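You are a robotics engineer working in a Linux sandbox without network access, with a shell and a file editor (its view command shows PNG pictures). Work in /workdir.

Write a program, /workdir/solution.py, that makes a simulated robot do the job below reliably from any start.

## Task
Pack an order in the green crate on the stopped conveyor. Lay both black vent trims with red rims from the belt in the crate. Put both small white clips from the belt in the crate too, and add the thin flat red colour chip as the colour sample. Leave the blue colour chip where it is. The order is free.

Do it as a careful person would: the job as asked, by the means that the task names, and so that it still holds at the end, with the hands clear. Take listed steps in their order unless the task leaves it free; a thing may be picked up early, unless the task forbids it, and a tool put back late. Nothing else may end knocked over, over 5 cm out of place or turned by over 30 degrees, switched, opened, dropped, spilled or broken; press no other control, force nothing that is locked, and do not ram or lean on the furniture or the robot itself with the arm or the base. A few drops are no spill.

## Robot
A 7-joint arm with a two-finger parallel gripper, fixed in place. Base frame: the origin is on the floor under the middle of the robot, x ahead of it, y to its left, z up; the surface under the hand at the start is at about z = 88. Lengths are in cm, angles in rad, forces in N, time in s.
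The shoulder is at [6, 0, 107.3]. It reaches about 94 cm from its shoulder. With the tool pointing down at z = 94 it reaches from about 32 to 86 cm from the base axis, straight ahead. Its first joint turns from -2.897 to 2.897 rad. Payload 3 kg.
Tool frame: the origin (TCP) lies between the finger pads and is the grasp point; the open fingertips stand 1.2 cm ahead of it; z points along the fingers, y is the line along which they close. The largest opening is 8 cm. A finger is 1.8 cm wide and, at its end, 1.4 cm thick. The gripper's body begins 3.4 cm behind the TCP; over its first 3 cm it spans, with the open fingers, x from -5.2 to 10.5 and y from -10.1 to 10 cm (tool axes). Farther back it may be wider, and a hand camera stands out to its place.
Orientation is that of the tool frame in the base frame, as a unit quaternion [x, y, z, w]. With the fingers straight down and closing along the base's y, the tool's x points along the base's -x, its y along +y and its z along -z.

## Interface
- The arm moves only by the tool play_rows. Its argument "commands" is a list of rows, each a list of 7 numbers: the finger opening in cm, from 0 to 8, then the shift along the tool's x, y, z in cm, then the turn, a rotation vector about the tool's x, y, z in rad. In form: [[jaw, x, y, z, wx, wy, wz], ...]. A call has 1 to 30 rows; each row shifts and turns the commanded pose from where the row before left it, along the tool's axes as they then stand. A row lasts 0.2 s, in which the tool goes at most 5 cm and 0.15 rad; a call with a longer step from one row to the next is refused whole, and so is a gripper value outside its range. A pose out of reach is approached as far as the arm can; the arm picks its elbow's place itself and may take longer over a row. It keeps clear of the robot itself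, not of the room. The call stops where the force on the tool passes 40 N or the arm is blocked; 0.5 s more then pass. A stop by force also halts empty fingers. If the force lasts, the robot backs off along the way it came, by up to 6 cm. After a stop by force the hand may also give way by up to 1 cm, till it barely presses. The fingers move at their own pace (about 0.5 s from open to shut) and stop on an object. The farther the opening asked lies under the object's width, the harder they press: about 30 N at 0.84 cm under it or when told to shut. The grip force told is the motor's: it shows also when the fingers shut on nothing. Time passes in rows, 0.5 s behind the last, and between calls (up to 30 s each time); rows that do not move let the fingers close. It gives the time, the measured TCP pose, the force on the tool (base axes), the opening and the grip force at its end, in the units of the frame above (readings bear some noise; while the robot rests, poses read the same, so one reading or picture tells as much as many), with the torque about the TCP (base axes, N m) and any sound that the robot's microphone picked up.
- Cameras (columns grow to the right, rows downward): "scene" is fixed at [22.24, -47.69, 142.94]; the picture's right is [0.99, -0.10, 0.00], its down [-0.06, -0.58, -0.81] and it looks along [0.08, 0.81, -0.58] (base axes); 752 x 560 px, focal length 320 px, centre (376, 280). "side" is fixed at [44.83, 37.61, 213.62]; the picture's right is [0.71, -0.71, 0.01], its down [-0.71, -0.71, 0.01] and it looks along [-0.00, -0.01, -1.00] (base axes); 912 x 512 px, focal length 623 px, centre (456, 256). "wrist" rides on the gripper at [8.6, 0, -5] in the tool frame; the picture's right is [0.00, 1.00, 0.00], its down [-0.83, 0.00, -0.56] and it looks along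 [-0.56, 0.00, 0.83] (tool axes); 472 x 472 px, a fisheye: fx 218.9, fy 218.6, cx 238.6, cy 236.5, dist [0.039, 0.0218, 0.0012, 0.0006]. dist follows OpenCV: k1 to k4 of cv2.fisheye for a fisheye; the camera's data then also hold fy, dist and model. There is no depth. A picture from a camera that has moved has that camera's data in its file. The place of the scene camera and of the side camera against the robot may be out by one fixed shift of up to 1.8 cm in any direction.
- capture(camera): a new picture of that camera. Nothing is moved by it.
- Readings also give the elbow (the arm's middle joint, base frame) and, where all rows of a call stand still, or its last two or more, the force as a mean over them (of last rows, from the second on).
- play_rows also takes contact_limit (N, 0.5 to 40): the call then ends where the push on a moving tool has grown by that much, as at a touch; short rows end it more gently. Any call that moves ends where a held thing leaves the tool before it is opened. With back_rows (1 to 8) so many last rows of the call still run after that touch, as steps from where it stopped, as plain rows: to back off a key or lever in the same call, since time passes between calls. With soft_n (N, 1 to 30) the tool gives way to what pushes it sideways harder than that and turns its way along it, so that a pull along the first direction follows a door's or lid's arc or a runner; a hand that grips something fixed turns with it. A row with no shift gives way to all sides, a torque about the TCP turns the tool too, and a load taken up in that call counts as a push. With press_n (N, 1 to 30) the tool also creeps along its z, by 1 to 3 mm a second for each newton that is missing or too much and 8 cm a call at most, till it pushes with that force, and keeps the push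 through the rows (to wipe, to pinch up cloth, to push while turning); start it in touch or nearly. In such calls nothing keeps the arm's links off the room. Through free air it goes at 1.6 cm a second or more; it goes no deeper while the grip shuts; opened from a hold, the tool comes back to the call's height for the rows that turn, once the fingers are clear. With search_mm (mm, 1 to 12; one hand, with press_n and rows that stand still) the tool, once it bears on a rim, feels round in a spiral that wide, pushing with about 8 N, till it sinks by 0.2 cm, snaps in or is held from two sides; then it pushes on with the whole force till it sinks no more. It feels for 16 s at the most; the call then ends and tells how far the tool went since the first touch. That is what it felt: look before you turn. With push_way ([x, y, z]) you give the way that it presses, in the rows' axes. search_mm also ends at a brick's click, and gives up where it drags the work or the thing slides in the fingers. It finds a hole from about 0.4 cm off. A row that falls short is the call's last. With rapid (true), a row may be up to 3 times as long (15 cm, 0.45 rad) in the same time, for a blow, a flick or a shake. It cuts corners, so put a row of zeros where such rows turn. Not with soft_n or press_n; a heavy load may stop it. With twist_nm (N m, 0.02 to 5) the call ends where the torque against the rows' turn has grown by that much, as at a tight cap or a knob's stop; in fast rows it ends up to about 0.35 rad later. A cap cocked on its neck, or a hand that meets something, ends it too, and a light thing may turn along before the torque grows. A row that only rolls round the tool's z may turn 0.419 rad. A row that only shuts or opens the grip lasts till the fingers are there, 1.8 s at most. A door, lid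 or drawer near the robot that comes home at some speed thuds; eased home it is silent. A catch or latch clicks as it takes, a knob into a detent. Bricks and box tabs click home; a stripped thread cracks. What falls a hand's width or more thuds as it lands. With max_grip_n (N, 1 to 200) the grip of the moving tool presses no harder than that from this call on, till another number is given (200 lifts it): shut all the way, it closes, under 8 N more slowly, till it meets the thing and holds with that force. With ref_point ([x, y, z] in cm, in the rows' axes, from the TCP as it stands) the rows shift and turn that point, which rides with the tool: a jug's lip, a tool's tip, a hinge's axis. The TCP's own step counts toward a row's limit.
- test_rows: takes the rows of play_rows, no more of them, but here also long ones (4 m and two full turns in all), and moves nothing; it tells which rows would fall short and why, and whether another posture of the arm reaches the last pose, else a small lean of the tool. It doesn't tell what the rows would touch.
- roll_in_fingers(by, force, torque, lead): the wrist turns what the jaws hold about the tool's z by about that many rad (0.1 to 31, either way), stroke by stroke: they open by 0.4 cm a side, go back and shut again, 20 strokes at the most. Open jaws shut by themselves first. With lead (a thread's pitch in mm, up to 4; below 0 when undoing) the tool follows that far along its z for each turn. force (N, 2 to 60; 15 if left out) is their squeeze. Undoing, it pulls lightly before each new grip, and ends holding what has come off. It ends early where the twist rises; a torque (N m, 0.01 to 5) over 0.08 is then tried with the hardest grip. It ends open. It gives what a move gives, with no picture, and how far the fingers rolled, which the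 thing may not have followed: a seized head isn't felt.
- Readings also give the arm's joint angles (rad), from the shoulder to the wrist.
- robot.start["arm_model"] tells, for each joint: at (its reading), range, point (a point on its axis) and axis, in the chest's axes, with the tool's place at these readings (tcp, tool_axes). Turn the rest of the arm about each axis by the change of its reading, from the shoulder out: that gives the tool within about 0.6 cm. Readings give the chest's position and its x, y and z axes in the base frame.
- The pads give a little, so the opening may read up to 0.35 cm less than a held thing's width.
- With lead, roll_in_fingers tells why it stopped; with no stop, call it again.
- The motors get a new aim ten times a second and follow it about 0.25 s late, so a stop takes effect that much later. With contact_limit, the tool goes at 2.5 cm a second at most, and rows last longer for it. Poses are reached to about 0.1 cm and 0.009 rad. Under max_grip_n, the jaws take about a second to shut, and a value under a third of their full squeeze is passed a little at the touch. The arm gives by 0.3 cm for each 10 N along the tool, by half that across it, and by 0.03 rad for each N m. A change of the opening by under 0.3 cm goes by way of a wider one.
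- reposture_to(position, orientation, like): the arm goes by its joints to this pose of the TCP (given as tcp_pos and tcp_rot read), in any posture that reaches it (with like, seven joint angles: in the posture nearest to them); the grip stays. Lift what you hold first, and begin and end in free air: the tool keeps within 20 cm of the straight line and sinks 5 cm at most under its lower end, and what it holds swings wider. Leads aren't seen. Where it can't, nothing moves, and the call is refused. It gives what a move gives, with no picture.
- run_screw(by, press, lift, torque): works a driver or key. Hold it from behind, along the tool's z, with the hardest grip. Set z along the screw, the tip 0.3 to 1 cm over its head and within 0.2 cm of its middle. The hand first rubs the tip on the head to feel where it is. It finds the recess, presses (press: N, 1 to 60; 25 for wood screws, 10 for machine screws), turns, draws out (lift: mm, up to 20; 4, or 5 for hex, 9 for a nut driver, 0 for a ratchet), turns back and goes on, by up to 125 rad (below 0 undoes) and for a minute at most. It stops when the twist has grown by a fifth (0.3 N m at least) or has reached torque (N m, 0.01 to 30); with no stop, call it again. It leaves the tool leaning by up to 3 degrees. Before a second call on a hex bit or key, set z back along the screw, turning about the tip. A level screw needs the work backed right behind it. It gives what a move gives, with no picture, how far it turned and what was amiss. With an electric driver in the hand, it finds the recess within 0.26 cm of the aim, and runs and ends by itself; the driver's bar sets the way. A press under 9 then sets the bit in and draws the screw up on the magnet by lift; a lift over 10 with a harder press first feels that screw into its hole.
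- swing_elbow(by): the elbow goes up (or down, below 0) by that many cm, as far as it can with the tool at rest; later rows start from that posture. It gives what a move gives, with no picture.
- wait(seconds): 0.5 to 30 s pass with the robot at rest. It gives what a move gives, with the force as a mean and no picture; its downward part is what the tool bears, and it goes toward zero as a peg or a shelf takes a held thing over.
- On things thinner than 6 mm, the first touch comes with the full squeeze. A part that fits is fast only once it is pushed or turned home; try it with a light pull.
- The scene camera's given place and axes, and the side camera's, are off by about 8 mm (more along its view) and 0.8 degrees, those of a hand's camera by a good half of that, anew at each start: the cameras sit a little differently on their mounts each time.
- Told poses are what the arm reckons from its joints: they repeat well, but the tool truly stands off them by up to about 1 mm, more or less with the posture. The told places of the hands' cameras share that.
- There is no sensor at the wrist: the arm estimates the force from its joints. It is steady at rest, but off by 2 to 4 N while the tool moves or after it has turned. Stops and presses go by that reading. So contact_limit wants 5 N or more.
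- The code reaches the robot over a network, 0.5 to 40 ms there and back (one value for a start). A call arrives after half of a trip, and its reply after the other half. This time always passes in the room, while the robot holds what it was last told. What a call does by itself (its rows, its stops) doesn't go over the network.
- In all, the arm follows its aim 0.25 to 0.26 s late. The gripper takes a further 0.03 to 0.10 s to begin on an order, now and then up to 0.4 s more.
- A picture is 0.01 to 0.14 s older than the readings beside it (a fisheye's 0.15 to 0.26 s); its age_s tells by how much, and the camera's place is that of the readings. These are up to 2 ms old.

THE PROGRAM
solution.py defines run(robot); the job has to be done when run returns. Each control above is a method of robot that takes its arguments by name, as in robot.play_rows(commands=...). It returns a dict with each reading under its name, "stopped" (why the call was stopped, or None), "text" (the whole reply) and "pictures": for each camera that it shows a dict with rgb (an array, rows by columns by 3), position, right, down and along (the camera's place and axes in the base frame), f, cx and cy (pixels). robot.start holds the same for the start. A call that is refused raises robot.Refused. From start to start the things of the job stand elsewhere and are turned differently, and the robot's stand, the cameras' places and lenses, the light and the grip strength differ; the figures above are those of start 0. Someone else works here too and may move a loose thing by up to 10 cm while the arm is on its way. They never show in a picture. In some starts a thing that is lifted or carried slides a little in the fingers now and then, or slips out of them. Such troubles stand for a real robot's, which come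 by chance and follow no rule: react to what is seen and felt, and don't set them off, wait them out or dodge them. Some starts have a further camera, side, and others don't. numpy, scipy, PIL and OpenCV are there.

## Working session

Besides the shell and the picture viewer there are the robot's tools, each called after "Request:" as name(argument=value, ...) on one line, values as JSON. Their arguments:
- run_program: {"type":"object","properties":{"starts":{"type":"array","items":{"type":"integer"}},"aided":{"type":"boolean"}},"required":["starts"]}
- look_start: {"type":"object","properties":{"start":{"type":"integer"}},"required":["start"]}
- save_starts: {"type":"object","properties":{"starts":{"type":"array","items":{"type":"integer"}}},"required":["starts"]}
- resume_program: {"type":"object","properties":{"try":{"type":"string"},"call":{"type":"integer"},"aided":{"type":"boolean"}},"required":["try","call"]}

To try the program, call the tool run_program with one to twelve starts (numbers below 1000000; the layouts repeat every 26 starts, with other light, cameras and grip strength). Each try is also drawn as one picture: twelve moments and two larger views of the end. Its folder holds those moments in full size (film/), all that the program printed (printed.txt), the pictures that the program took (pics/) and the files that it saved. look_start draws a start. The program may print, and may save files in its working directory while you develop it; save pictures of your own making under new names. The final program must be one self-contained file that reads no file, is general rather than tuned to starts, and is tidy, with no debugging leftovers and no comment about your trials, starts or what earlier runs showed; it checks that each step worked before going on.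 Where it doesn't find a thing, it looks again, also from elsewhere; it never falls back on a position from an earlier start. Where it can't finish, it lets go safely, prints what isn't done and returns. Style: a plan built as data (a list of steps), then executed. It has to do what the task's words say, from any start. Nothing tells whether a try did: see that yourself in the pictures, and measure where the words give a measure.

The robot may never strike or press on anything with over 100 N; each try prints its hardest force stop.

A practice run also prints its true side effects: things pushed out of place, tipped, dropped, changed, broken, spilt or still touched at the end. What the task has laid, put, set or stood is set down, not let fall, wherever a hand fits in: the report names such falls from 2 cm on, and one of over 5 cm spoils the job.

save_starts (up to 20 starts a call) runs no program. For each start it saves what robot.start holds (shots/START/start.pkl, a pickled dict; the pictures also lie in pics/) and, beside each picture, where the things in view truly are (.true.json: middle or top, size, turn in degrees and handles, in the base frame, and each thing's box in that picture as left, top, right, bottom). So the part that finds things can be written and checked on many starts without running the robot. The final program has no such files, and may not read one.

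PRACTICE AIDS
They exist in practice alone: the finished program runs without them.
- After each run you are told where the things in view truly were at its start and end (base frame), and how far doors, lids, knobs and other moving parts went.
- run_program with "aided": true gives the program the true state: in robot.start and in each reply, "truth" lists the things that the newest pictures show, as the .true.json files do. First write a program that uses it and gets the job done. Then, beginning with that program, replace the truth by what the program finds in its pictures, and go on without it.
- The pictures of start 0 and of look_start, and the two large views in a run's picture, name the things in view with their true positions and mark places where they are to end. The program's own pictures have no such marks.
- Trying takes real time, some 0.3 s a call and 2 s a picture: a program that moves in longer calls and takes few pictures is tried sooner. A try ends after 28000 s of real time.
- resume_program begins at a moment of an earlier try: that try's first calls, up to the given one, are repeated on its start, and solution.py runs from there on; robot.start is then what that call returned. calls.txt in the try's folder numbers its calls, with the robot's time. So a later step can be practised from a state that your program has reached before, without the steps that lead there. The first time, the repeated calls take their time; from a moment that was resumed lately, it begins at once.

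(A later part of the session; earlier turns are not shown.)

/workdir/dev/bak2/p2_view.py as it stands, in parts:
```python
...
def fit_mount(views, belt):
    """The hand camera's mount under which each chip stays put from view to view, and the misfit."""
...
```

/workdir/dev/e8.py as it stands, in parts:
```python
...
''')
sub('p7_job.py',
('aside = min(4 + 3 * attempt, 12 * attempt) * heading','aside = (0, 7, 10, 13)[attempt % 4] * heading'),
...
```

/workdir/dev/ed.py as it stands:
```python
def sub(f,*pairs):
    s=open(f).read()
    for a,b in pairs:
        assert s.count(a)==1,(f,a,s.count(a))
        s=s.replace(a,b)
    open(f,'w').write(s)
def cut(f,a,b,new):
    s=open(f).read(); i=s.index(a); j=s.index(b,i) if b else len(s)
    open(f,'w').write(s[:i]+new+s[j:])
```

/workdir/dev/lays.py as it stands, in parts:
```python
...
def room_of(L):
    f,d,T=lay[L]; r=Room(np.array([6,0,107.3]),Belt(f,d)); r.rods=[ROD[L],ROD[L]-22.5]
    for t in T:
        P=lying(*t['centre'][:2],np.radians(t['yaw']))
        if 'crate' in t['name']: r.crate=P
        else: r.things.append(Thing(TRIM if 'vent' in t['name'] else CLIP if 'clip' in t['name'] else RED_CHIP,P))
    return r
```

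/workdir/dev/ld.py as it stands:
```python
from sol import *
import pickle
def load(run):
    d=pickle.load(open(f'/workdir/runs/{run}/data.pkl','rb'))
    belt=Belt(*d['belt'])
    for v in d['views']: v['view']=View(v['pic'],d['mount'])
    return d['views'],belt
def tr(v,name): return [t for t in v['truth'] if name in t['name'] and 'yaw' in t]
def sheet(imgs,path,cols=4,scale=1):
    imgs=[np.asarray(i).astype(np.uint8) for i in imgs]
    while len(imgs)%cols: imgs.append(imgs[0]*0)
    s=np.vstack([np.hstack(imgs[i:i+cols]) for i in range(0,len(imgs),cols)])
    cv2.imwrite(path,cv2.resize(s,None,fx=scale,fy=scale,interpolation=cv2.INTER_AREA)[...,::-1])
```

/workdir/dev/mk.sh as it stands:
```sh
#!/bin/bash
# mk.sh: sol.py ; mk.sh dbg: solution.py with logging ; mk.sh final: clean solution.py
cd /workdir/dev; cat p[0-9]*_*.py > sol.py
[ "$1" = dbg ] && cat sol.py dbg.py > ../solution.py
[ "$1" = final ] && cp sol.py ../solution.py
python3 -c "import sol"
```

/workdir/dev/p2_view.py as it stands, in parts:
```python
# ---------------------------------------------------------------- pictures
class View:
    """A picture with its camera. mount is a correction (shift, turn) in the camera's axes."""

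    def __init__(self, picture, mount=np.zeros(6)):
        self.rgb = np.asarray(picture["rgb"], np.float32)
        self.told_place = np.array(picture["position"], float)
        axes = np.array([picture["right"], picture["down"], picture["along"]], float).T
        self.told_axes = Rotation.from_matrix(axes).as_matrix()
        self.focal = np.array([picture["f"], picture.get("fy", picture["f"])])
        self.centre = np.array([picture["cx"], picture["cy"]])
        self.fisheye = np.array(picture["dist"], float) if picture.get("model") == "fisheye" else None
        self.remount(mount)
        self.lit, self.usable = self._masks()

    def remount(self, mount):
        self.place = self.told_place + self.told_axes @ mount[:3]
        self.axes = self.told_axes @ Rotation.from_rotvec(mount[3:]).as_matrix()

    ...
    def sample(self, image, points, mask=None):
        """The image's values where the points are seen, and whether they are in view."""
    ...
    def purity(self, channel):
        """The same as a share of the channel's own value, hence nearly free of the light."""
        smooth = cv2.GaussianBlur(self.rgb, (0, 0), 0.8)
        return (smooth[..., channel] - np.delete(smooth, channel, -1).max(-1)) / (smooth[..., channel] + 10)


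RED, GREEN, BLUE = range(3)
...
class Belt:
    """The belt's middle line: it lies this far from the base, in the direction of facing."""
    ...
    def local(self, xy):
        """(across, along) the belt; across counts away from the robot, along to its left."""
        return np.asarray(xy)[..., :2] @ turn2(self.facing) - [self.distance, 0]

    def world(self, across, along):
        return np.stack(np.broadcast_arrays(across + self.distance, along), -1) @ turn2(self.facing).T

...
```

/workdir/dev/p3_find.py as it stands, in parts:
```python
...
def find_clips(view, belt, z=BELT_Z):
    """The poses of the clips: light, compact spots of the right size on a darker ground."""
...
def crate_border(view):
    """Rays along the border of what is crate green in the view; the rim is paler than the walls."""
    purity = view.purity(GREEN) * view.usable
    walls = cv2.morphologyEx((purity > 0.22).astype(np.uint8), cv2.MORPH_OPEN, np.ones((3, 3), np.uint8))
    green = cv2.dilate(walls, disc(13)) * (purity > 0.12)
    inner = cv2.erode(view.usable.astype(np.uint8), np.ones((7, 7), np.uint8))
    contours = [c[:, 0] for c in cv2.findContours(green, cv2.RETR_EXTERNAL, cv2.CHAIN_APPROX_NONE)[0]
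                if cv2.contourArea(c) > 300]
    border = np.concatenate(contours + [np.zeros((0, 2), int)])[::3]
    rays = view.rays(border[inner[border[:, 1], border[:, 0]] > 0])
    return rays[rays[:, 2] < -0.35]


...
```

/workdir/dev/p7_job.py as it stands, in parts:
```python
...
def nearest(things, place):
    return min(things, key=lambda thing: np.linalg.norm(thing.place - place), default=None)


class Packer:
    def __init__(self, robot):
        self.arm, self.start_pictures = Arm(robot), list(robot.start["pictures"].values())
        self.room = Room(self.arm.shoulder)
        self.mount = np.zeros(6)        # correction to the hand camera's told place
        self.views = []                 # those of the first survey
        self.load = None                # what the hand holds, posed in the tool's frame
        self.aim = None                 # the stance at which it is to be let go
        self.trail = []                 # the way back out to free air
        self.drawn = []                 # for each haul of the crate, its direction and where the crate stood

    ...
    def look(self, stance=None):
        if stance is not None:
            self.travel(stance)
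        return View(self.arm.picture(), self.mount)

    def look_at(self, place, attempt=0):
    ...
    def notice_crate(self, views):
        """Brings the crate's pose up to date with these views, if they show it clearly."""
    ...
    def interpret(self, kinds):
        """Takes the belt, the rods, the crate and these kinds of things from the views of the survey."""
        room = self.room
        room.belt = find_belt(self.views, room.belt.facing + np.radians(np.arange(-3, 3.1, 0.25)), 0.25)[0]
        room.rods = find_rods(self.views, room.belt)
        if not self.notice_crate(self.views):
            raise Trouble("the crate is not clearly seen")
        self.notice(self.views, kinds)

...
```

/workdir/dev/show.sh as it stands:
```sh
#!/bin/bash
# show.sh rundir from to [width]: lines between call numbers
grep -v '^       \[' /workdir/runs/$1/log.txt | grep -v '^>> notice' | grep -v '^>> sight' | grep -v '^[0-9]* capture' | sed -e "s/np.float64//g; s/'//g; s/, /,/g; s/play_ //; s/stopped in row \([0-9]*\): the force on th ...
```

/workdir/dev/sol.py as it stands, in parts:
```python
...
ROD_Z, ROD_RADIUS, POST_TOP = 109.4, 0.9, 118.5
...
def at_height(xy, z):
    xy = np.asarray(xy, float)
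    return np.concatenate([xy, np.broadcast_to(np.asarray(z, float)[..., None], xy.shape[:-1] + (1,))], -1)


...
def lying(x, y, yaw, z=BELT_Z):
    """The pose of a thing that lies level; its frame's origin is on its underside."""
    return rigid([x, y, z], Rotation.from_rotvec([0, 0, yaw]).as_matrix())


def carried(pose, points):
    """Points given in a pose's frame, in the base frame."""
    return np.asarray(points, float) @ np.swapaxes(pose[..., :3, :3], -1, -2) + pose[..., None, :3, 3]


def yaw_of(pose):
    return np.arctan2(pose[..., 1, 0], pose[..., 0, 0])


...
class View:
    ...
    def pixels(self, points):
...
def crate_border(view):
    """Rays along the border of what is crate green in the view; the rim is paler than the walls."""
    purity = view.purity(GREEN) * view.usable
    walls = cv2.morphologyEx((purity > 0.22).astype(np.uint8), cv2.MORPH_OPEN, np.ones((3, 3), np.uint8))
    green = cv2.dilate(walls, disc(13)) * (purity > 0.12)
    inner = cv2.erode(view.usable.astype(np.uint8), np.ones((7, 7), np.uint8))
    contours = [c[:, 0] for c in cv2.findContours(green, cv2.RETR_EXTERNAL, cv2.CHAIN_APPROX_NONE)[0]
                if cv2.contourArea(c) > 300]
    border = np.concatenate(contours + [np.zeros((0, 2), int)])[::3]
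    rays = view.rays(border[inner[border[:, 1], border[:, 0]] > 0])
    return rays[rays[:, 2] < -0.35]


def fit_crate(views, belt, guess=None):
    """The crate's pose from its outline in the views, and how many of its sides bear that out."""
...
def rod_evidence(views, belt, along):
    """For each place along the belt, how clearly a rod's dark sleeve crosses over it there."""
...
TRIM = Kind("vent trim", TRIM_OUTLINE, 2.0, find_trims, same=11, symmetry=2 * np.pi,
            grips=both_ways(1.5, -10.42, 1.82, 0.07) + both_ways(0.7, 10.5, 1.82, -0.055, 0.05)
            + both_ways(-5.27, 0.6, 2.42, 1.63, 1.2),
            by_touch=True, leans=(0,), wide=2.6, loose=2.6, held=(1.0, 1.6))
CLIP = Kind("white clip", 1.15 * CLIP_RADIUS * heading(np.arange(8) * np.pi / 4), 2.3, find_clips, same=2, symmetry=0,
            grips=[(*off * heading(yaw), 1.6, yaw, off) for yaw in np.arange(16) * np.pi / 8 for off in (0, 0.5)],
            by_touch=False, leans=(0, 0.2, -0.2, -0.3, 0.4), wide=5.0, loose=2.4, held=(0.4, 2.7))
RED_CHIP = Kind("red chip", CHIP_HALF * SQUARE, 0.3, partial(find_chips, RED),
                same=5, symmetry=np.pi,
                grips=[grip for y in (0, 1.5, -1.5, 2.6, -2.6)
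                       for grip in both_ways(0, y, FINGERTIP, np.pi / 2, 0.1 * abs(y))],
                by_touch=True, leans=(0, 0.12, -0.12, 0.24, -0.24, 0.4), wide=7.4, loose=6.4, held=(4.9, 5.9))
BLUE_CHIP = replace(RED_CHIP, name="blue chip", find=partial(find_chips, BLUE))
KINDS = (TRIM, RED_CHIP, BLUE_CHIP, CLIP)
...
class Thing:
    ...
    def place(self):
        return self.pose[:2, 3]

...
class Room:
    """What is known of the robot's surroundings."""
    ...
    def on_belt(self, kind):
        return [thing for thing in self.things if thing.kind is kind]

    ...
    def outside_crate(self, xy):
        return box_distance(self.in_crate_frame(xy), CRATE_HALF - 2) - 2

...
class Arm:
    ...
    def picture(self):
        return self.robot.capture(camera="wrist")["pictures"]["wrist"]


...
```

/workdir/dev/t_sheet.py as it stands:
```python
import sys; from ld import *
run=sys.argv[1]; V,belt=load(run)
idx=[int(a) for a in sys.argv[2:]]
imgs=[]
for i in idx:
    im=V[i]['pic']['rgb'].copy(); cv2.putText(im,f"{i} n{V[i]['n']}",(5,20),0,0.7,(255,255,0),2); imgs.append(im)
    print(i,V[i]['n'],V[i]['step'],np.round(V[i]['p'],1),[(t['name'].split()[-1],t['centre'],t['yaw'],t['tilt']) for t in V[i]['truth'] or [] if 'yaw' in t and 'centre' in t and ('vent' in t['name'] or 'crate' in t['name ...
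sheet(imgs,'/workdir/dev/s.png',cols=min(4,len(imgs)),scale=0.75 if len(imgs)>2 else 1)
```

```bash
cd /workdir/dev
python3 t_sheet.py 032_start217 0 1 2 3 >/dev/null; sed -n '/def purity/,/^def chip_patches/p' p2_view.py | head -70; python3 - <<'E'
from ld import *
V,belt=load('032_start217')
print(belt)
for v in V[:5]:
    w=v['view']; T=[t for t in v['truth'] if t['name']=='green crate']
    if T:
        P=at_height(np.array(T[0]['centre'][:2])+np.array([(0,0),(5,5),(-5,5),(5,-5),(-5,-5)]),88.4)
        print(w.sample(w.rgb,P[None])[0].round(0).tolist(), w.sample(w.purity(GREEN),P[None])[0].round(2), len(crate_border(w)))
print(fit_crate([v['view'] for v in V[:5]],belt))
E
```

```text
    def purity(self, channel):
        """The same as a share of the channel's own value, hence nearly free of the light."""
        smooth = cv2.GaussianBlur(self.rgb, (0, 0), 0.8)
        return (smooth[..., channel] - np.delete(smooth, channel, -1).max(-1)) / (smooth[..., channel] + 10)


RED, GREEN, BLUE = range(3)


def disc(width):
    return cv2.getStructuringElement(cv2.MORPH_ELLIPSE, (width, width))


def blobs(mask, least):
    """The connected parts of a mask, each as an array of (column, row) pixels."""
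    count, labels, stats, _ = cv2.connectedComponentsWithStats(mask.astype(np.uint8))
    return [np.argwhere(labels == i)[:, ::-1] for i in range(1, count) if stats[i, cv2.CC_STAT_AREA] >= least]


@dataclass
class Belt:
    """The belt's middle line: it lies this far from the base, in the direction of facing."""
    facing: float
    distance: float

    def local(self, xy):
        """(across, along) the belt; across counts away from the robot, along to its left."""
        return np.asarray(xy)[..., :2] @ turn2(self.facing) - [self.distance, 0]

    def world(self, across, along):
        return np.stack(np.broadcast_arrays(across + self.distance, along), -1) @ turn2(self.facing).T

    def holds(self, xy, margin=0.0):
        across, along = np.moveaxis(self.local(xy), -1, 0)
        return (np.abs(across) < BELT_HALF - margin) & (np.abs(along) < 115)


def find_belt(views, facings, step):
    """The dark band between two bright rails that fits the views best, and how well it does."""
    images = [cv2.GaussianBlur(np.log(v.rgb.min(-1) + 12), (0, 0), 0.7) for v in views]
    out, along = np.arange(10, 115, step), np.arange(-70, 71, 2.0)
    width, reach = round(2 * BELT_HALF / step), round(0.75 / step + 0.01)
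    best = (None, 0.0)
    for facing in facings:
        points = at_height(Belt(facing, 0).world(out[:, None], along), BELT_Z)
        score = 0
        for view, image in zip(views, images):
            values, seen = view.sample(image, points)
            rise = np.clip(np.roll(values, -reach, 0) - np.roll(values, reach, 0), -0.8, 0.8)
            rise = (rise * (np.roll(seen, -reach, 0) & np.roll(seen, reach, 0))).mean(1)
            score = score + np.maximum(-rise[:-width], 0) + np.maximum(rise[width:], 0)
        score = np.convolve(score, np.ones(2 * reach - 1) / (2 * reach - 1), "same") / len(views)
        if score.max() > best[1]:
            best = (Belt(facing, out[score.argmax()] + BELT_HALF), score.max())
    return best


def belt_map(view, image, belt, z, cell):
    """The image laid out flat over the belt at height z: values, what is seen, and the grid."""
    reach = 20 + 0.8 * (view.place[2] - z)
    grid = belt.world(np.arange(-28, 28, cell)[:, None], belt.local(view.place)[1] + np.arange(-reach, reach, cell))
    return *view.sample(image, at_height(grid, z)), grid


def chip_patches(view, colour, belt, z):
Belt(facing=np.float64(0.7897614865274342), distance=np.float64(55.25))
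[[[0.0, 0.0, 0.0], [0.0, 0.0, 0.0], [0.0, 0.0, 0.0], [0.0, 0.0, 0.0], [0.0, 0.0, 0.0]]] [[0. 0. 0. 0. 0.]] 0
[[[0.0, 0.0, 0.0], [0.0, 0.0, 0.0], [0.0, 0.0, 0.0], [0.0, 0.0, 0.0], [0.0, 0.0, 0.0]]] [[0. 0. 0. 0. 0.]] 0
[[[63.0, 78.0, 46.0], [61.0, 78.0, 44.0], [76.0, 90.0, 55.0], [61.0, 77.0, 44.0], [64.0, 75.0, 45.0]]] [[0.18 0.19 0.14 0.18 0.13]] 142
[[[65.0, 76.0, 47.0], [62.0, 74.0, 45.0], [69.0, 77.0, 50.0], [63.0, 75.0, 45.0], [67.0, 73.0, 47.0]]] [[0.13 0.15 0.1  0.15 0.07]] 295
[[[65.0, 75.0, 46.0], [63.0, 77.0, 45.0], [64.0, 76.0, 48.0], [65.0, 76.0, 47.0], [68.0, 74.0, 50.0]]] [[0.12 0.16 0.13 0.14 0.07]] 556
(array([[ 4.09717278e-02, -9.99160306e-01,  0.00000000e+00,
         7.75355693e+01],
       [ 9.99160306e-01,  4.09717278e-02,  0.00000000e+00,
         1.44622569e+00],
       [ 0.00000000e+00,  0.00000000e+00,  1.00000000e+00,
         8.80000000e+01],
       [ 0.00000000e+00,  0.00000000e+00,  0.00000000e+00,
         1.00000000e+00]]), np.int64(2))
```

View /workdir/dev/s.png

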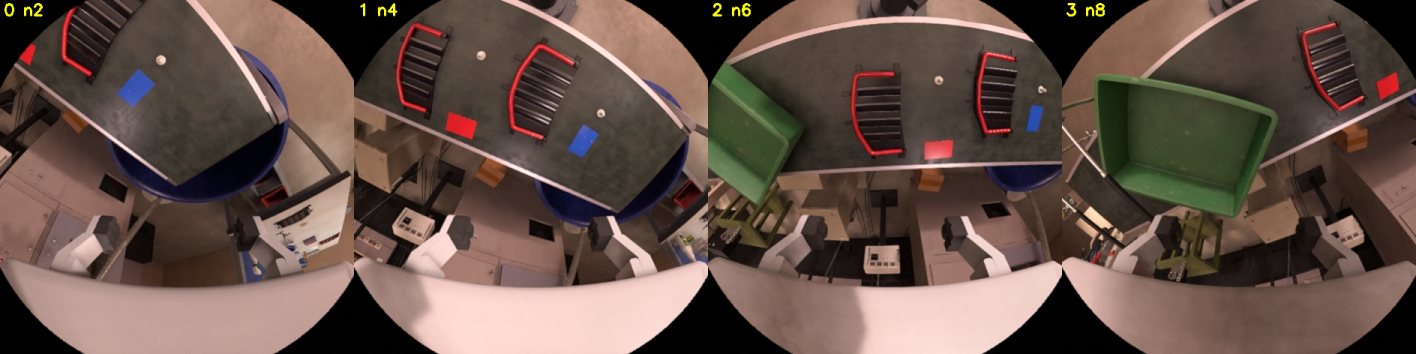

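```bash
cd /workdir/dev; cat > t_wb.py <<'E'
from ld import *
import glob,os,re
np.set_printoptions(precision=2,suppress=True,linewidth=200)
rows=[]
for d in sorted(glob.glob('/workdir/runs/*/data.pkl')):
    run=d.split('/')[-2]
    try: V,belt=load(run)
    except Exception as e: continue
    if len(V)<5 or 'start' not in run: continue
    H=[];C=[];B=[]
    cr,s=fit_crate([v['view'] for v in V[:5]],belt)
    if cr is None: print(run,'none'); continue
    for v in V[:5]:
        w=v['view']; h=w.rgb[400:440,150:330].reshape(-1,3); h=h[h.max(1)<245]
        if len(h)>200: H.append(np.median(h/h[:,1:2],0))
        c,ok=w.sample(w.rgb,carried(cr,at_height(np.array(list(product(range(-12,13,3),range(-8,9,2)))),0.4))[None])
        if ok.all(): C.append(np.median(c[0],0))
        b,ok=w.sample(w.rgb,at_height(belt.world(np.arange(-15,16,3.)[:,None],belt.local(w.place)[1]+np.arange(-10,11,2.)),88))
        if np.linalg.norm(w.place[:2]-cr[:2,3])>45: B.append(np.median(b[ok],0))
    if not C or not H: continue
    H=np.array(H); h=np.median(H,0); c=np.median(C,0); b=np.median(B,0)
    rows.append((c[0]/c[1],run,h[[0,2]],np.ptp(H,axis=0)[[0,2]],c[1],(c/c[1])[[0,2]],(c/c[1]/h)[[0,2]],b[1],(b/b[1]/h)[[0,2]]))
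rows.sort(key=lambda r:r[0])
for r in rows[:4]+rows[len(rows)//2:len(rows)//2+2]+rows[-7:]: print(*r[1:])
for k,n in ((2,'hand'),(5,'crate'),(6,'crate wb'),(8,'belt wb')):
    a=np.array([r[k] for r in rows]); print(n,a.mean(0),a.std(0),a.min(0),a.max(0))
print(len(rows),'bright',np.percentile([r[4] for r in rows],[0,10,50,90,100]),np.percentile([r[7] for r in rows],[0,10,50,90,100]))
E
python3 t_wb.py; sed -n '/^def chip_patches/,$p' p2_view.py | head -32
```

```text
031_start1007 [1.13 0.96] [0.05 0.06] 64.5 [0.7 0.6] [0.62 0.63] 65.61914 [0.89 0.93]
032_start209 [1.06 1.06] [0.07 0.09] 58.052734 [0.7  0.67] [0.66 0.63] 60.57422 [0.98 0.91]
018_start158 [1.1  1.01] [0.08 0.07] 77.90625 [0.71 0.61] [0.65 0.61] 66.59326 [0.96 0.91]
011_start108 [1.1  0.99] [0.08 0.09] 90.225586 [0.71 0.62] [0.65 0.62] 75.68359 [1.03 0.92]
018_start167 [1.12 1.02] [0.08 0.1 ] 83.0293 [0.77 0.67] [0.68 0.66] 73.634766 [0.96 0.92]
014_start123 [1.14 0.97] [0.08 0.08] 68.96875 [0.77 0.62] [0.68 0.64] 60.41797 [0.99 0.94]
014_start112 [1.16 0.97] [0.11 0.08] 78.32959 [0.81 0.61] [0.69 0.63] 69.546875 [0.99 0.93]
015_start112 [1.16 0.97] [0.11 0.08] 78.21045 [0.81 0.61] [0.7  0.63] 69.76172 [1.   0.93]
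018_start159 [1.15 0.99] [0.11 0.08] 73.5332 [0.81 0.67] [0.71 0.68] 58.904297 [0.98 0.93]
018_start165 [1.21 0.95] [0.1  0.08] 87.71875 [0.82 0.63] [0.67 0.66] 79.6875 [1.   0.96]
029_start165 [1.21 0.95] [0.1  0.08] 87.25098 [0.82 0.63] [0.68 0.66] 75.0 [0.99 0.97]
032_start213 [1.16 0.99] [0.07 0.11] 71.07617 [0.83 0.68] [0.72 0.68] 61.00586 [1.   0.93]
032_start217 [1.24 0.94] [0.1  0.07] 75.46875 [0.84 0.6 ] [0.68 0.64] 66.40625 [1.   0.95]
hand [nan nan] [nan nan] [nan nan] [nan nan]
crate [0.77 0.64] [0.03 0.03] [0.7 0.6] [0.84 0.71]
crate wb [nan nan] [nan nan] [nan nan] [nan nan]
belt wb [nan nan] [nan nan] [nan nan] [nan nan]
58 bright [ 55.62  63.64  77.79  89.75 103.3 ] [53.53 59.08 68.32 76.59 84.63]
def chip_patches(view, colour, belt, z):
    """Middle, yaw and half size of each patch of that colour and of about a chip's size; a trim's rim is too thin."""
    cell = 0.2
    excess, seen, grid = belt_map(view, view.excess(colour) * (view.purity(colour) > 0.22), belt, z, cell)
    strong = excess > np.maximum(0.45 * cv2.dilate(excess, disc(11)), 25)
    solid = cv2.morphologyEx((strong & seen).astype(np.uint8), cv2.MORPH_OPEN, disc(19))
    for columns, rows in map(np.transpose, blobs(solid, 30 / cell ** 2)):
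        middle, size, angle = cv2.minAreaRect(grid[rows, columns].astype(np.float32))
        half, filled = np.sort(size) / 2, len(rows) * cell ** 2 / np.prod(size)
        if belt.holds(middle) and filled > 0.85 and np.all(np.abs(half - CHIP_HALF) < [0.6, 1.3]):
            yield np.array(middle), np.radians(angle) + (np.pi / 2 if size[0] > size[1] else 0), half


def fit_rectangle(view, image, middle, yaw, half, z):
    """Corners of a chip from straight lines through its four edges, or None if it isn't one."""
    across, along, lines = np.linspace(-1.1, 1.1, 45), np.linspace(-0.8, 0.8, 17), []
    for side in range(4):
        out, sideways = heading(yaw + side * np.pi / 2), heading(yaw + (side + 1) * np.pi / 2)
        spots = along * half[1 - side % 2]
        points = middle + (half[side % 2] + across[:, None]) * out + spots[:, None, None] * sideways
        values, seen = view.sample(image, at_height(points, z))
        inside, outside = values[:, :6].mean(1), values[:, -6:].mean(1)
        good = seen.all(1) & (inside - outside > max(20, 0.5 * np.max(inside - outside)))
        if good.sum() < 8:
            return None
        share = (values[good] - outside[good, None]) / (inside - outside)[good, None]
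        edge = half[side % 2] + across[0] + (np.clip(2 * share - 0.5, 0, 1).sum(1) - 0.5) * (across[1] - across[0])
        slope, offset = np.polyfit(spots[good], edge, 1)
        if np.std(edge - offset - slope * spots[good]) > 0.12:
            return None
        lines.append((out - slope * sideways, offset))
    corners = middle + np.array([np.linalg.solve([a[0], b[0]], [a[1], b[1]])/workdir/dev/t_wb.py:15: RuntimeWarning: divide by zero encountered in divide
  if len(h)>200: H.append(np.median(h/h[:,1:2],0))
/workdir/dev/t_wb.py:15: RuntimeWarning: invalid value encountered in divide
  if len(h)>200: H.append(np.median(h/h[:,1:2],0))
```

```bash
cd /workdir/dev; cat lays.py | head -30; python3 - <<'E'
from ed import *
sub('p2_view.py',
('''class View:
    """A picture with its camera. mount is a correction (shift, turn) in the camera's axes."""

    def __init__(self, picture, mount=np.zeros(6)):
        self.rgb = np.asarray(picture["rgb"], np.float32)
''','''def colour_cast(picture):
    """The colour in which the hand's camera shows the white body of the gripper, along its picture's lower edge."""
    column, row, focal = picture["cx"], picture["cy"], picture["f"]
    body = np.asarray(picture["rgb"], np.float32)[round(row + 0.72 * focal):round(row + 0.95 * focal),
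                                                  round(column - 0.45 * focal):round(column + 0.45 * focal)]
    body = body[(body.min(-1) > 30) & (body.max(-1) < 245)]
    return [np.median(body / body[:, 1:2], 0)] if len(body) > 200 else []


class View:
    """A picture with its camera. mount is a correction (shift, turn) in the camera's axes."""

    def __init__(self, picture, mount=np.zeros(6), cast=1.0):
        self.rgb = np.asarray(picture["rgb"] / cast, np.float32)
'''))
sub('p7_job.py',
("""        self.views = []                 # those of the first survey
""","""        self.casts = [np.ones(3)]       # the colour of white in its pictures
        self.views = []                 # those of the first survey
"""),
("""        return View(self.arm.picture(), self.mount)
""","""        picture = self.arm.picture()
        self.casts += colour_cast(picture)
        return View(picture, self.mount, np.median(self.casts[1:] or self.casts, 0))
"""))
sub('ld.py',("    for v in d['views']: v['view']=View(v['pic'],d['mount'])","""    casts=[np.ones(3)]
    for v in d['views']:
        casts+=colour_cast(v['pic']); v['cast']=np.median(casts[1:] or casts,0) if WB else 1.0; v['view']=View(v['pic'],d['mount'],v['cast'])"""),
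("import pickle","import pickle,os\nWB=not os.environ.get('NOWB')"))
E
./mk.sh; cat > t_reg.py <<'E'
# offline regression of the survey: t_reg.py [aug]
from ld import *
from lays import room_of
import glob,sys,re
from multiprocessing import Pool
np.set_printoptions(precision=2,suppress=True,linewidth=200)
AUG=len(sys.argv)>1
def one(run):
    V,belt=load(run); L=int(run.split('start')[1])%26; T=room_of(L)
    first=[]
    for v in V:
        if v['step'] not in ('survey','calibrate','take_stock','find_conveyor'): break
        first.append(v)
    if AUG:
        r=np.random.default_rng(L+len(V)+int(sys.argv[1])); g=np.exp(r.normal(0,.045,3))*np.exp(r.normal(0,.2)); s=r.uniform(0,.7); n=r.uniform(0,3); casts=[]
        for v in first:
            im=cv2.GaussianBlur(v['pic']['rgb'].astype(np.float32),(0,0),s+.01)*g+r.normal(0,n,v['pic']['rgb'].shape); v['pic']=dict(v['pic'],rgb=np.clip(im,0,255).astype(np.uint8))
            casts+=colour_cast(v['pic']); v['cast']=np.median(casts or [np.ones(3)],0) if WB else 1.
    p=Packer.__new__(Packer); p.room=Room(T.shoulder,Belt(belt.facing,belt.distance)); out=[]; err={}
    mk=lambda steps:[View(v['pic'],np.zeros(6),v['cast']) for v in first if v['step'] in steps]
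    p.views=mk(('survey',))[:5]
    try: p.interpret((RED_CHIP,BLUE_CHIP))
    except Trouble as t: out.append('SURVEY '+str(t))
    mount,mis=fit_mount(p.views+mk(('calibrate',)),p.room.belt)
    if mis>1.5: out.append('CAL'); mount=np.zeros(6)
    p.views+=mk(('take_stock',))
    for w in p.views: w.remount(mount)
    try: p.interpret(KINDS)
    except Trouble as t: return run,out+['STOCK '+str(t)],err
    R=p.room; err['crate']=np.linalg.norm(R.crate[:2,3]-T.crate[:2,3])
    for k in (TRIM,CLIP,RED_CHIP):
        if len(R.on_belt(k))!=len(T.on_belt(k)): out.append(f'{k.name} {len(R.on_belt(k))}')
        else: err[k.name]=max(np.linalg.norm(nearest(R.on_belt(k),t.place).place-t.place) for t in T.on_belt(k))
    if not R.rods or min(abs(r-T.rods[0]) for r in R.rods)>.7 or any(min(abs(r-q) for q in T.rods)>2 for r in R.rods): out.append(f'rods {np.array(R.rods)} {T.rods}')
    if not AUG:
        S=[fit_crate([v['view']],belt)[1] for v in V if v['step']=='look_at_crate'][:3]
        if S and min(S)<3: out.append(f'sides {S}')
    out+=[f'{k} {e:.1f}' for k,e in err.items() if e>1.1]
    if AUG and out: out.append(f'g{g} s{s:.1f} n{n:.1f}')
    return run,out,err
if __name__=='__main__':
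    runs={}
    for d in sorted(glob.glob('/workdir/runs/*start*/data.pkl')):
        run=d.split('/')[-2]
        if int(run[:3])>=15 and not 19<=int(run[:3])<=28: runs[run.split('start')[1]]=run
    E={}
    with Pool(2) as P:
        for run,out,err in P.imap(one,list(runs.values())):
            if out: print(run,out,flush=True)
            for k,e in err.items(): E.setdefault(k,[]).append(e)
    print(len(runs),{k:np.percentile(e,[50,90,100]).round(2).tolist() for k,e in E.items()})
E
time python3 t_reg.py
```

```text
from sol import *
import pickle
ROD={0:-51.6,1:-51.7,2:-56.6,3:-56.7,4:-61.7,5:-56.7,6:-56.7,7:-61.7,8:-51.6,9:-61.6,10:-51.6,11:-56.7,12:-46.7,13:-56.7,14:-56.7,15:-46.7,16:-56.7,17:-46.5,18:-51.7,19:-56.6,20:-51.6,21:-56.7,22:-51.7,23:-61.7,24:-56.7,25:-51.7}
lay=pickle.load(open('/workdir/dev/lay.pkl','rb'))
def room_of(L):
    f,d,T=lay[L]; r=Room(np.array([6,0,107.3]),Belt(f,d)); r.rods=[ROD[L],ROD[L]-22.5]
    for t in T:
        P=lying(*t['centre'][:2],np.radians(t['yaw']))
        if 'crate' in t['name']: r.crate=P
        else: r.things.append(Thing(TRIM if 'vent' in t['name'] else CLIP if 'clip' in t['name'] else RED_CHIP,P))
    return r
017_start138 ['SURVEY the crate is not clearly seen']
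018_start181 ['SURVEY the crate is not clearly seen', 'rods [-62.16] [-51.7, -74.2]']
029_start182 ['sides [np.int64(3), np.int64(2), np.int64(3)]']
031_start1004 ['rods [-61.87] [-56.7, -79.2]']
032_start214 ['white clip 3']
41 {'crate': [0.2, 0.38, 0.48], 'vent trim': [0.24, 0.41, 0.59], 'white clip': [0.22, 0.36, 0.54], 'red chip': [0.18, 0.31, 0.5]}
real	7m22.261s
user	14m17.122s
sys	0m8.101s
```

```bash
cd /workdir/dev; for r in 018_start181 031_start1004 017_start138 032_start214; do grep -E 'rods' ../runs/$r/log.txt | sed 's/.*rods/rods/'; done; cat > t_x.py <<'E'
from ld import *
from lays import room_of
imgs=[]
for run,idx in (('017_start138',(0,1,2,3,4)),('018_start181',(0,1,2,3,4)),('031_start1004',(0,1,2,3,4))):
    V,belt=load(run); W=[V[i]['view'] for i in idx]; T=room_of(int(run.split('start')[1])%26)
    c,s=fit_crate(W,belt); print(run,c[:2,3],np.degrees(yaw_of(c)),s,T.crate[:2,3],np.degrees(yaw_of(T.crate)),[len(crate_border(w)) for w in W])
    al=np.arange(-110,110,.15); ev=np.convolve(rod_evidence(W,belt,al),np.ones(5)/5,'same'); print([(round(a,1),round(ev[np.abs(al-a)<.5].max(),2)) for a in (-46.7,-51.7,-56.7,-61.7,-74.2,-79.2,-84.2)])
    for k in np.argsort([-len(crate_border(w)) for w in W])[:2]:
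        w=W[k]; im=np.clip(w.rgb,0,255).astype(np.uint8).copy()
        for u in w.pixels(w.place+crate_border(w)): cv2.circle(im,tuple(int(a) for a in u),1,(255,0,255),-1)
        for u in w.pixels(at_height(belt.world(np.arange(-6,13.,3),T.rods[0]),ROD_Z)): cv2.circle(im,tuple(int(a) for a in u),2,(255,255,0),-1)
        imgs.append(im[:340])
sheet(imgs,'s.png',3,0.9)
E
python3 t_x.py
```

```text
rods [-62.52] mount [0. 0. 0. 0. 0. 0.]
rods [-62.13] mount [-0.03 -0.31  0.54  0.01  0.    0.01]
rods [-62.67] mount [0. 0. 0. 0. 0. 0.]
rods [-61.86] mount [ 0.05 -0.74  0.64  0.    0.    0.  ]
rods [-51.92 -75.72] mount [0. 0. 0. 0. 0. 0.]
rods [-51.82 -74.9 ] mount [ 0.37 -0.4   0.62 -0.01  0.   -0.  ]
rods [-56.79] mount [0. 0. 0. 0. 0. 0.]
rods [-56.68 -79.1 ] mount [ 0.18  0.45 -0.68  0.   -0.01  0.  ]
017_start138 [88.26968736  4.41804023] 51.39286195226412 3 [88.4  4.4] 51.0 [0, 0, 86, 269, 350]
[(-46.7, np.float64(-0.01)), (-51.7, np.float64(0.32)), (-56.7, np.float64(-0.02)), (-61.7, np.float64(-0.02)), (-74.2, np.float64(0.08)), (-79.2, np.float64(-0.04)), (-84.2, np.float64(0.01))]
018_start181 [ 62.93842779 -38.06963951] 77.9186916984048 4 [ 62.9 -38.4] 78.0 [142, 246, 172, 56, 0]
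[(-46.7, np.float64(-0.05)), (-51.7, np.float64(0.01)), (-56.7, np.float64(-0.02)), (-61.7, np.float64(0.19)), (-74.2, np.float64(-0.03)), (-79.2, np.float64(-0.03)), (-84.2, np.float64(0.06))]
031_start1004 [ 53.89309814 -25.01166634] 89.93497351902373 4 [ 53.8 -25. ] -89.99999999999999 [0, 72, 242, 179, 117]
[(-46.7, np.float64(-0.02)), (-51.7, np.float64(-0.03)), (-56.7, np.float64(-0.04)), (-61.7, np.float64(0.19)), (-74.2, np.float64(-0.01)), (-79.2, np.float64(-0.05)), (-84.2, np.float64(0.02))]
```

View /workdir/dev/s.png

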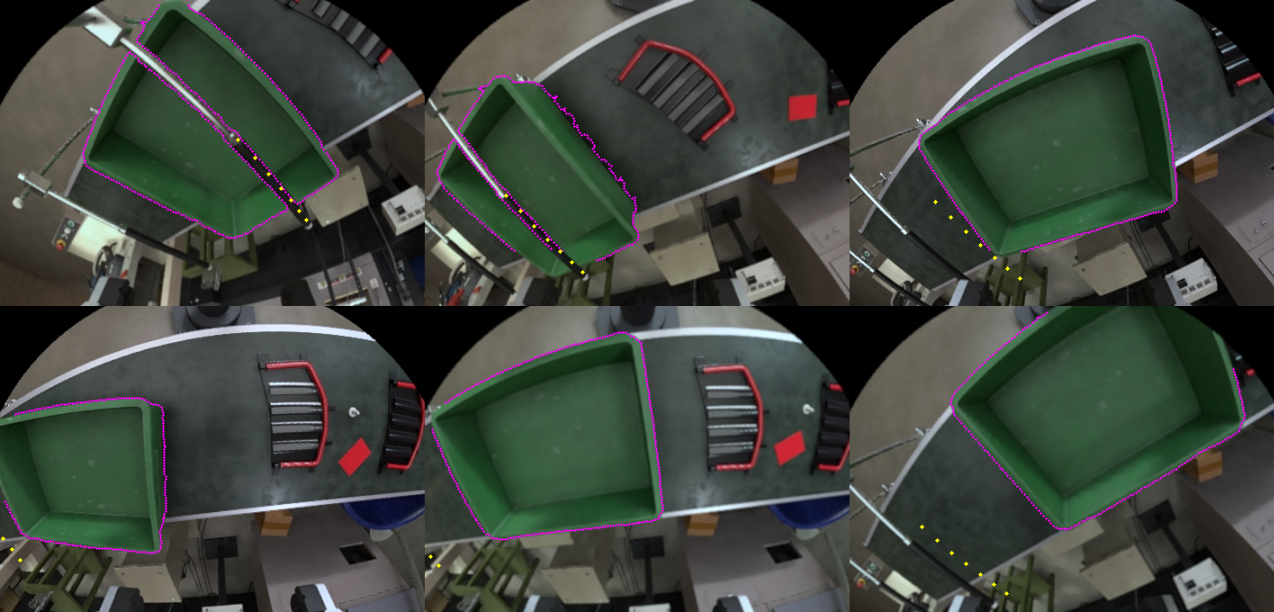

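```bash
cd /workdir/dev; sed -i 's/16:-56.7/16:-61.7/; s/25:-51.7/25:-61.7/' lays.py; cat > t_thr.py <<'E'
from ld import *
import sol,glob,inspect
from multiprocessing import Pool
src=inspect.getsource(sol.crate_border)
TH=[(.22,.12),(.24,.15),(.24,.18),(.26,.2)]
def one(run):
    V,belt=load(run); out=[]
    vs=[v for v in V if v['step'] in('look_at_crate',) and v['truth'] and tr(v,'green crate')][:2] or [v for v in V[2:4] if v['truth'] and tr(v,'green crate') and np.linalg.norm(np.array(tr(v,'green crate')[0]['centre'][:2])-v['p'][:2])<20]
    for v in vs:
        T=tr(v,'green crate')[0]; row=[]
        for a,b in TH:
            exec(src.replace('purity > 0.22',f'purity > {a}').replace('purity > 0.12',f'purity > {b}'),sol.__dict__)
            c,s=sol.fit_crate([v['view']],belt)
            row.append((np.linalg.norm(c[:2,3]-T['centre'][:2]),s) if c is not None else (9,0))
        out.append(row)
    return out
runs={}
for d in sorted(glob.glob('/workdir/runs/*start*/data.pkl')):
    run=d.split('/')[-2]
    if int(run[:3])>=15 and not 19<=int(run[:3])<=28: runs[run.split('start')[1]]=run
with Pool(2) as P: R=np.array(sum(P.map(one,list(runs.values())),[]))
for i,t in enumerate(TH): print(t,np.percentile(R[:,i,0],[50,90,100]).round(2),np.bincount(R[:,i,1].astype(int)))
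E
time python3 t_thr.py; for s in 209 211; do echo == $s; grep -E '^(##|!!|   at|   ->|>> (lay|drag|haul|take |locate|note_loss|check))' ../runs/032_start$s/log.txt | cut -c1-110 | head -40; done
```

```text
(0.22, 0.12) [0.27 0.42 0.89] [ 0  0  1 22 34]
(0.24, 0.15) [0.2  0.33 0.8 ] [ 0  0  1 12 44]
(0.24, 0.18) [0.18 0.28 0.68] [ 0  0  0  8 49]
(0.26, 0.2) [0.17 0.29 0.58] [ 0  0  0  6 51]
== 209
>> take cpu22 white clip[55.23 28.11] None
## DROP ('clip', 0, -2.109879289565102) tcp [13.79 17.16] load [13.77 17.19]
!! trouble pack test drop
>> note_loss cpu26
>> take cpu27 white clip[ 61.09 -14.27] None
>> haul cpu27 Haul(outward=np.float64(2.316560942494869), length=-4.5)
   -> 1.0
>> lay cpu31 m1.33 [ 74.89 -32.61  90.17   3.89   0.  ] 2.8
   at True [ 74.74 -32.8   88.4 ] crate [11.73 -1.8 ] yaw 0 tilt 0 False
>> take cpu31 white clip[48.05 54.51] None
## DROP ('clip', 1, 34) tcp [18.25 29.71] load [18.12 29.73]
!! trouble pack test drop
>> note_loss cpu34
>> take cpu36 white clip[60.7  -1.19] None
>> lay cpu41 m1.12 [ 63.12 -31.37  90.     5.46   0.  ] 2.8
   at False [ 63.05 -31.21  88.4 ] crate [4.2  7.26] yaw -158 tilt 0 False
>> take cpu41 red chip[63.24 24.68] None
## DROP ('chip', 0, -3.758343930917362) tcp [15.41 18.59] load [15.55 18.58]
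!! trouble pack test drop
>> note_loss cpu43
>> take cpu44 red chip[ 60.34 -16.15] None
>> haul cpu44 Haul(outward=np.float64(2.3161843290685726), length=-7)
   -> 1.0
>> lay cpu48 m1.25 [ 64.42 -41.66  89.62   5.45   0.  ] 2.8
   at True [ 63.39 -40.63  88.4 ] crate [-1.87  6.92] yaw 42 tilt 0 False
>> haul cpu55 Haul(outward=np.float64(2.3125173152507763), length=np.float64(6.781435463515031))
>> take cpu57 vent trim[58.89  9.48]
   -> 0.66
>> lay cpu58 m1.39 [ 71.1  -36.32  90.25   2.38   0.  ] 2.8
   at True [ 64.05 -44.33  88.36] crate [-3.94 -3.05] yaw 132 tilt 0 False
>> take cpu61 vent trim[56.46 40.43]
   -> 0.63
>> lay cpu63 m1.32 [ 72.19 -37.6   92.2    2.25   0.  ] 2.8
   at True [ 63.73 -44.06  90.64] crate [-3.97 -2.57] yaw -49 tilt 0 False
>> check_crate cpu65 0
   at False [ 62.95 -31.2   88.4 ] crate [4.2  7.26] yaw -158 tilt 0 False
   at False [ 63.19 -31.25  88.4 ] crate [4.2  7.26] yaw -158 tilt 0 False
   at False [ 63.03 -31.34  88.4 ] crate [4.2  7.26] yaw -158 tilt 0 False
!! trouble pack no white clip is seen on the belt
!! trouble pack no white clip is seen on the belt
== 211
>> take cpu23 white clip[60.18 25.19] None
## DROP ('clip', 0, -3.9973129555799884) tcp [  3.51 -18.83] load [  3.51 -18.77]
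!! trouble pack test drop
>> note_loss cpu26
>> locate cpu27 white clip[64.92  4.53]
!! trouble locate the fallen white clip is not seen
>> locate cpu28 white clip[64.92  4.53]
   at True [52.26 22.98 88.  ] crate [ 16.19 -37.21] yaw 0 tilt 0 False
>> take cpu28 white clip[52.26 22.98] None
   at True [52.69 22.75 88.  ] crate [ 15.75 -36.99] yaw 0 tilt 0 True
>> lay cpu31 m1.12 [71.08 -7.26 90.    4.7   0.  ] 2.8
   at False [71.35 -7.11 88.4 ] crate [-3.  -7.2] yaw 89 tilt 0 False
>> take cpu31 white clip[53.08 57.79] None
## DROP ('clip', 1, 17) tcp [  4.79 -17.59] load [  4.89 -17.57]
!! trouble pack test drop
>> lay cpu35 m1.88 [80.75  7.76 89.59  1.57  0.  ] 7
>> take cpu35 white clip[80.76  7.75] None
>> lay cpu38 m1.12 [62.77 -6.87 89.96  4.7   0.  ] 2.8
   at True [62.69 -6.7  88.4 ] crate [ 5.49 -7.45] yaw 0 tilt 0 False
>> take cpu39 red chip[81.03 43.86] None
## DROP ('chip', 0, 3) tcp [-0.86 -2.07] load [-1.17  0.06]
!! trouble pack test drop
>> note_loss cpu41
>> locate cpu42 red chip[ 69.29 -14.27]
   at True [ 69.52 -13.01  88.4 ] crate [-1.31 -1.32] yaw -179 tilt 0 False
>> take cpu42 red chip[ 69.52 -13.01] None
   -> 0.0
   at True [ 69.52 -12.42  88.4 ] crate [-1.3  -1.91] yaw -179 tilt 0 True
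!! trouble take the fingers missed the red chip
>> locate cpu43 red chip[ 69.52 -12.42]
   at True [ 70.53 -12.98  88.4 ] crate [-2.41 -1.27] yaw 2 tilt 0 False
>> take cpu43 red chip[ 70.53 -12.98] None
   -> 0.0
   at True [ 70.64 -12.98  88.4 ] crate [-2.52 -1.27] yaw -179 tilt 0 True
>> lay cpu45 m1.10 [ 73.41 -21.48  89.6    1.56   0.  ] 2.8
   at True [ 73.37 -21.52  88.4 ] crate [-5.39  7.17] yaw -2 tilt 0 False
>> take cpu48 vent trim[64.15 12.57]
   -> 0.04
>> lay cpu49 m1.51 [ 61.41 -18.98  90.25   1.62   0.  ] 2.8
   at True [ 72.15 -18.22  89.12] crate [-4.04  3.94] yaw -90 tilt 0 False
real	0m43.649s
user	1m12.238s
sys	0m8.713s
```

```bash
cd /workdir/dev; sed -i 's/(purity > 0.22).astype(np.uint8), cv2.MORPH_OPEN, np.ones((3, 3)/(purity > 0.25).astype(np.uint8), cv2.MORPH_OPEN, np.ones((3, 3)/; s/\* (purity > 0.12)/* (purity > 0.18)/' p3_find.py; python3 - <<'E'
from ed import *
sub('p7_job.py',("""        if not self.notice_crate(self.views):
""","""        if not any(map(self.notice_crate, [self.views] + [[view] for view in self.views[::-1]])):
"""))
E
./mk.sh; ./show.sh 032_start211 38 56 120 | grep -v '^   [tc]' | head -34; cat > t_clipall.py <<'E'
# every aided view of a clip: found or not
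from ld import *
import glob,sys,pickle
from multiprocessing import Pool
def one(run):
    V,belt=load(run); out=[]; fp=[]
    for i,v in enumerate(V):
        if not v['truth'] or v['step'] in ('sag','calibrate'): continue
        w=v['view']; C=tr(v,'clip'); F={z:[p[:2,3] for p in find_clips(w,belt,z)] for z in (88.0,88.4)}
        cr=tr(v,'green crate'); room=Room(np.zeros(3),belt,lying(*cr[0]['centre'][:2],np.radians(cr[0]['yaw'])) if cr else lying(500,0,0))
        for t in C:
            c=np.array(t['centre'])
            if c[2]>90 or np.linalg.norm(c[:2]-w.place[:2])>0.6*(w.place[2]-88) or not w.sample(w.rgb,c[None,None]+[[[-2,0,0],[2,0,0],[0,2,0],[0,-2,0]]])[1].all(): continue
            z=88.4 if room.outside_crate(c)<0 else 88.0; e=min([np.linalg.norm(f-c[:2]) for f in F[z]]+[9])
            u=w.pixels(c).round().astype(int); crop=cv2.getRectSubPix(np.clip(w.rgb,0,255).astype(np.uint8),(40,40),tuple(map(float,u)))
            out.append((run,i,z,t['tilt'],e,crop))
        for z in F:
            for f in F[z]:
                if (room.outside_crate(f)<0)==(z>88) and min([np.linalg.norm(f-t['centre'][:2]) for t in C]+[9])>2:
                    fp.append((run,i,z,0,0,cv2.getRectSubPix(np.clip(w.rgb,0,255).astype(np.uint8),(40,40),tuple(map(float,w.pixels(at_height(f,z+.4)))))))
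    return out,fp
if __name__=='__main__':
    runs=[d.split('/')[-2] for d in sorted(glob.glob('/workdir/runs/03[0-9]_start*/data.pkl')+glob.glob('/workdir/runs/029_start*/data.pkl'))]
    with Pool(2) as P: R=P.map(one,runs)
    O=sum([r[0] for r in R],[]); FP=sum([r[1] for r in R],[])
    for z in (88,88.4):
        for side in (0,1):
            e=np.array([o[4] for o in O if o[2]==z and (o[3]>20)==side]); print(z,'side' if side else 'up',len(e),'missed',(e>1.5).sum(),np.percentile(e[e<1.5],[50,90]).round(2) if (e<1.5).any() else '')
    print('false',len(FP),[(f[0][-3:],f[1],f[2]) for f in FP][:20])
    M=[o for o in O if o[4]>1.5]; M=M[::max(1,len(M)//28)][:28]; print([(o[0][-3:],o[1],o[3]) for o in M])
    sheet([cv2.resize(o[5],None,fx=2.5,fy=2.5,interpolation=cv2.INTER_CUBIC) for o in M+FP[:8]],'s.png',12)
E
time python3 t_clipall.py
```

```text
39 4  t85 [61.68,9.57,125.01] F [-1.0,1.9,-1.2] gap 4.99 0.0   
   at True [52.26 22.98 88.  ] crate [ 16.19 -37.21] yaw 0 tilt 0 False
>> take white clip[52.26 22.98] None
>> make_room white clip[52.26 22.98] 3.599999999999994
41 2  t86 [61.7,9.55,125.01] F [-0.2,1.4,-0.6] gap 4.99 0.1   
42 8  t89 [52.26,23.07,105.92] F [0.6,0.3,-0.7] gap 4.99 0.0   
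   at True [52.69 22.75 88.  ] crate [ 15.75 -36.99] yaw 0 tilt 0 True
44 1  t90 [52.68,22.71,106.05] F [-1.1,0.5,0.0] gap 4.99 0.1   
45 27 9 t96 [52.7,22.75,92.53] F [0.6,1.1,-1.1] gap 4.99 0.1   
46 6 9 t97 [52.66,22.7,89.67] F [0.1,-1.0,0.7] gap 4.99 0.0   
47 2  t98 [52.66,22.7,89.67] F [0.1,-1.1,0.7] gap 2.32 24.6   
48 16  t102 [52.71,22.74,105.97] F [0.2,-1.3,0.8] gap 2.32 24.1   
>> lay m1.12 [71.08 -7.26 90.    4.7   0.  ] 2.8
49 22  t109 [68.5,-13.35,106.0] F [-1.2,0.2,-0.8] gap 2.32 23.9   
>> set_down 2.8
50 27 9 t115 [68.46,-13.38,92.7] F [0.3,-0.9,1.1] gap 2.32 23.8   
51 14 9 t119 [71.04,-7.25,92.89] F [0.9,0.6,-1.4] gap 2.32 23.5   
52 19 5.5 t123 [71.08,-7.25,90.17] F [-0.8,0.4,1.2] gap 2.32 24.0   
53 19 5.5 t125 [71.02,-7.22,89.99] F [0.3,0.0,0.4] gap 2.32 24.4 TOUCH6
54 2  t126 [71.02,-7.22,89.98] F [0.3,-0.3,0.0] gap 2.49 2.2   
>> look_at_crate cpu31
55 5  t128 [70.98,-7.23,92.93] F [0.5,-1.0,-1.3] gap 2.49 2.8   
56 8  t130 [68.45,-13.43,92.66] F [0.5,-0.6,-0.3] gap 2.49 2.5   
88 up 121 missed 2 [0.2  0.39]
88 side 24 missed 11 [0.43 0.63]
88.4 up 327 missed 33 [0.19 0.31]
88.4 side 76 missed 56 [0.44 0.54]
false 39 [('182', 17, 88.0), ('182', 27, 88.0), ('182', 47, 88.0), ('182', 75, 88.4), ('203', 24, 88.0), ('203', 48, 88.0), ('208', 9, 88.0), ('210', 12, 88.0), ('210', 46, 88.0), ('210', 68, 88.4), ('210', 68, 88.4), ('210', 68, 88.4), ('210', 74, 88.4), ('210', 76, 88.4), ('210', 76, 88.4), ('210', 82, 88.4), ('210', 84, 88.4), ('210', 84, 88.4), ('210', 90, 88.4), ('210', 92, 88.4)]
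[('182', 20, 110), ('182', 25, 110), ('182', 40, 110), ('182', 47, 110), ('182', 51, 110), ('182', 63, 110), ('200', 45, 0), ('201', 23, 0), ('201', 26, 0), ('201', 42, 0), ('201', 47, 0), ('203', 50, 0), ('203', 55, 0), ('205', 20, 0), ('209', 23, 110), ('209', 30, 110), ('209', 35, 110), ('209', 38, 110), ('209', 46, 110), ('209', 54, 110), ('209', 62, 110), ('209', 70, 110), ('209', 78, 110), ('209', 86, 110), ('209', 89, 110), ('210', 24, 129), ('210', 28, 0), ('210', 31, 129)]
real	1m25.938s
user	2m9.239s
sys	0m9.978s
```

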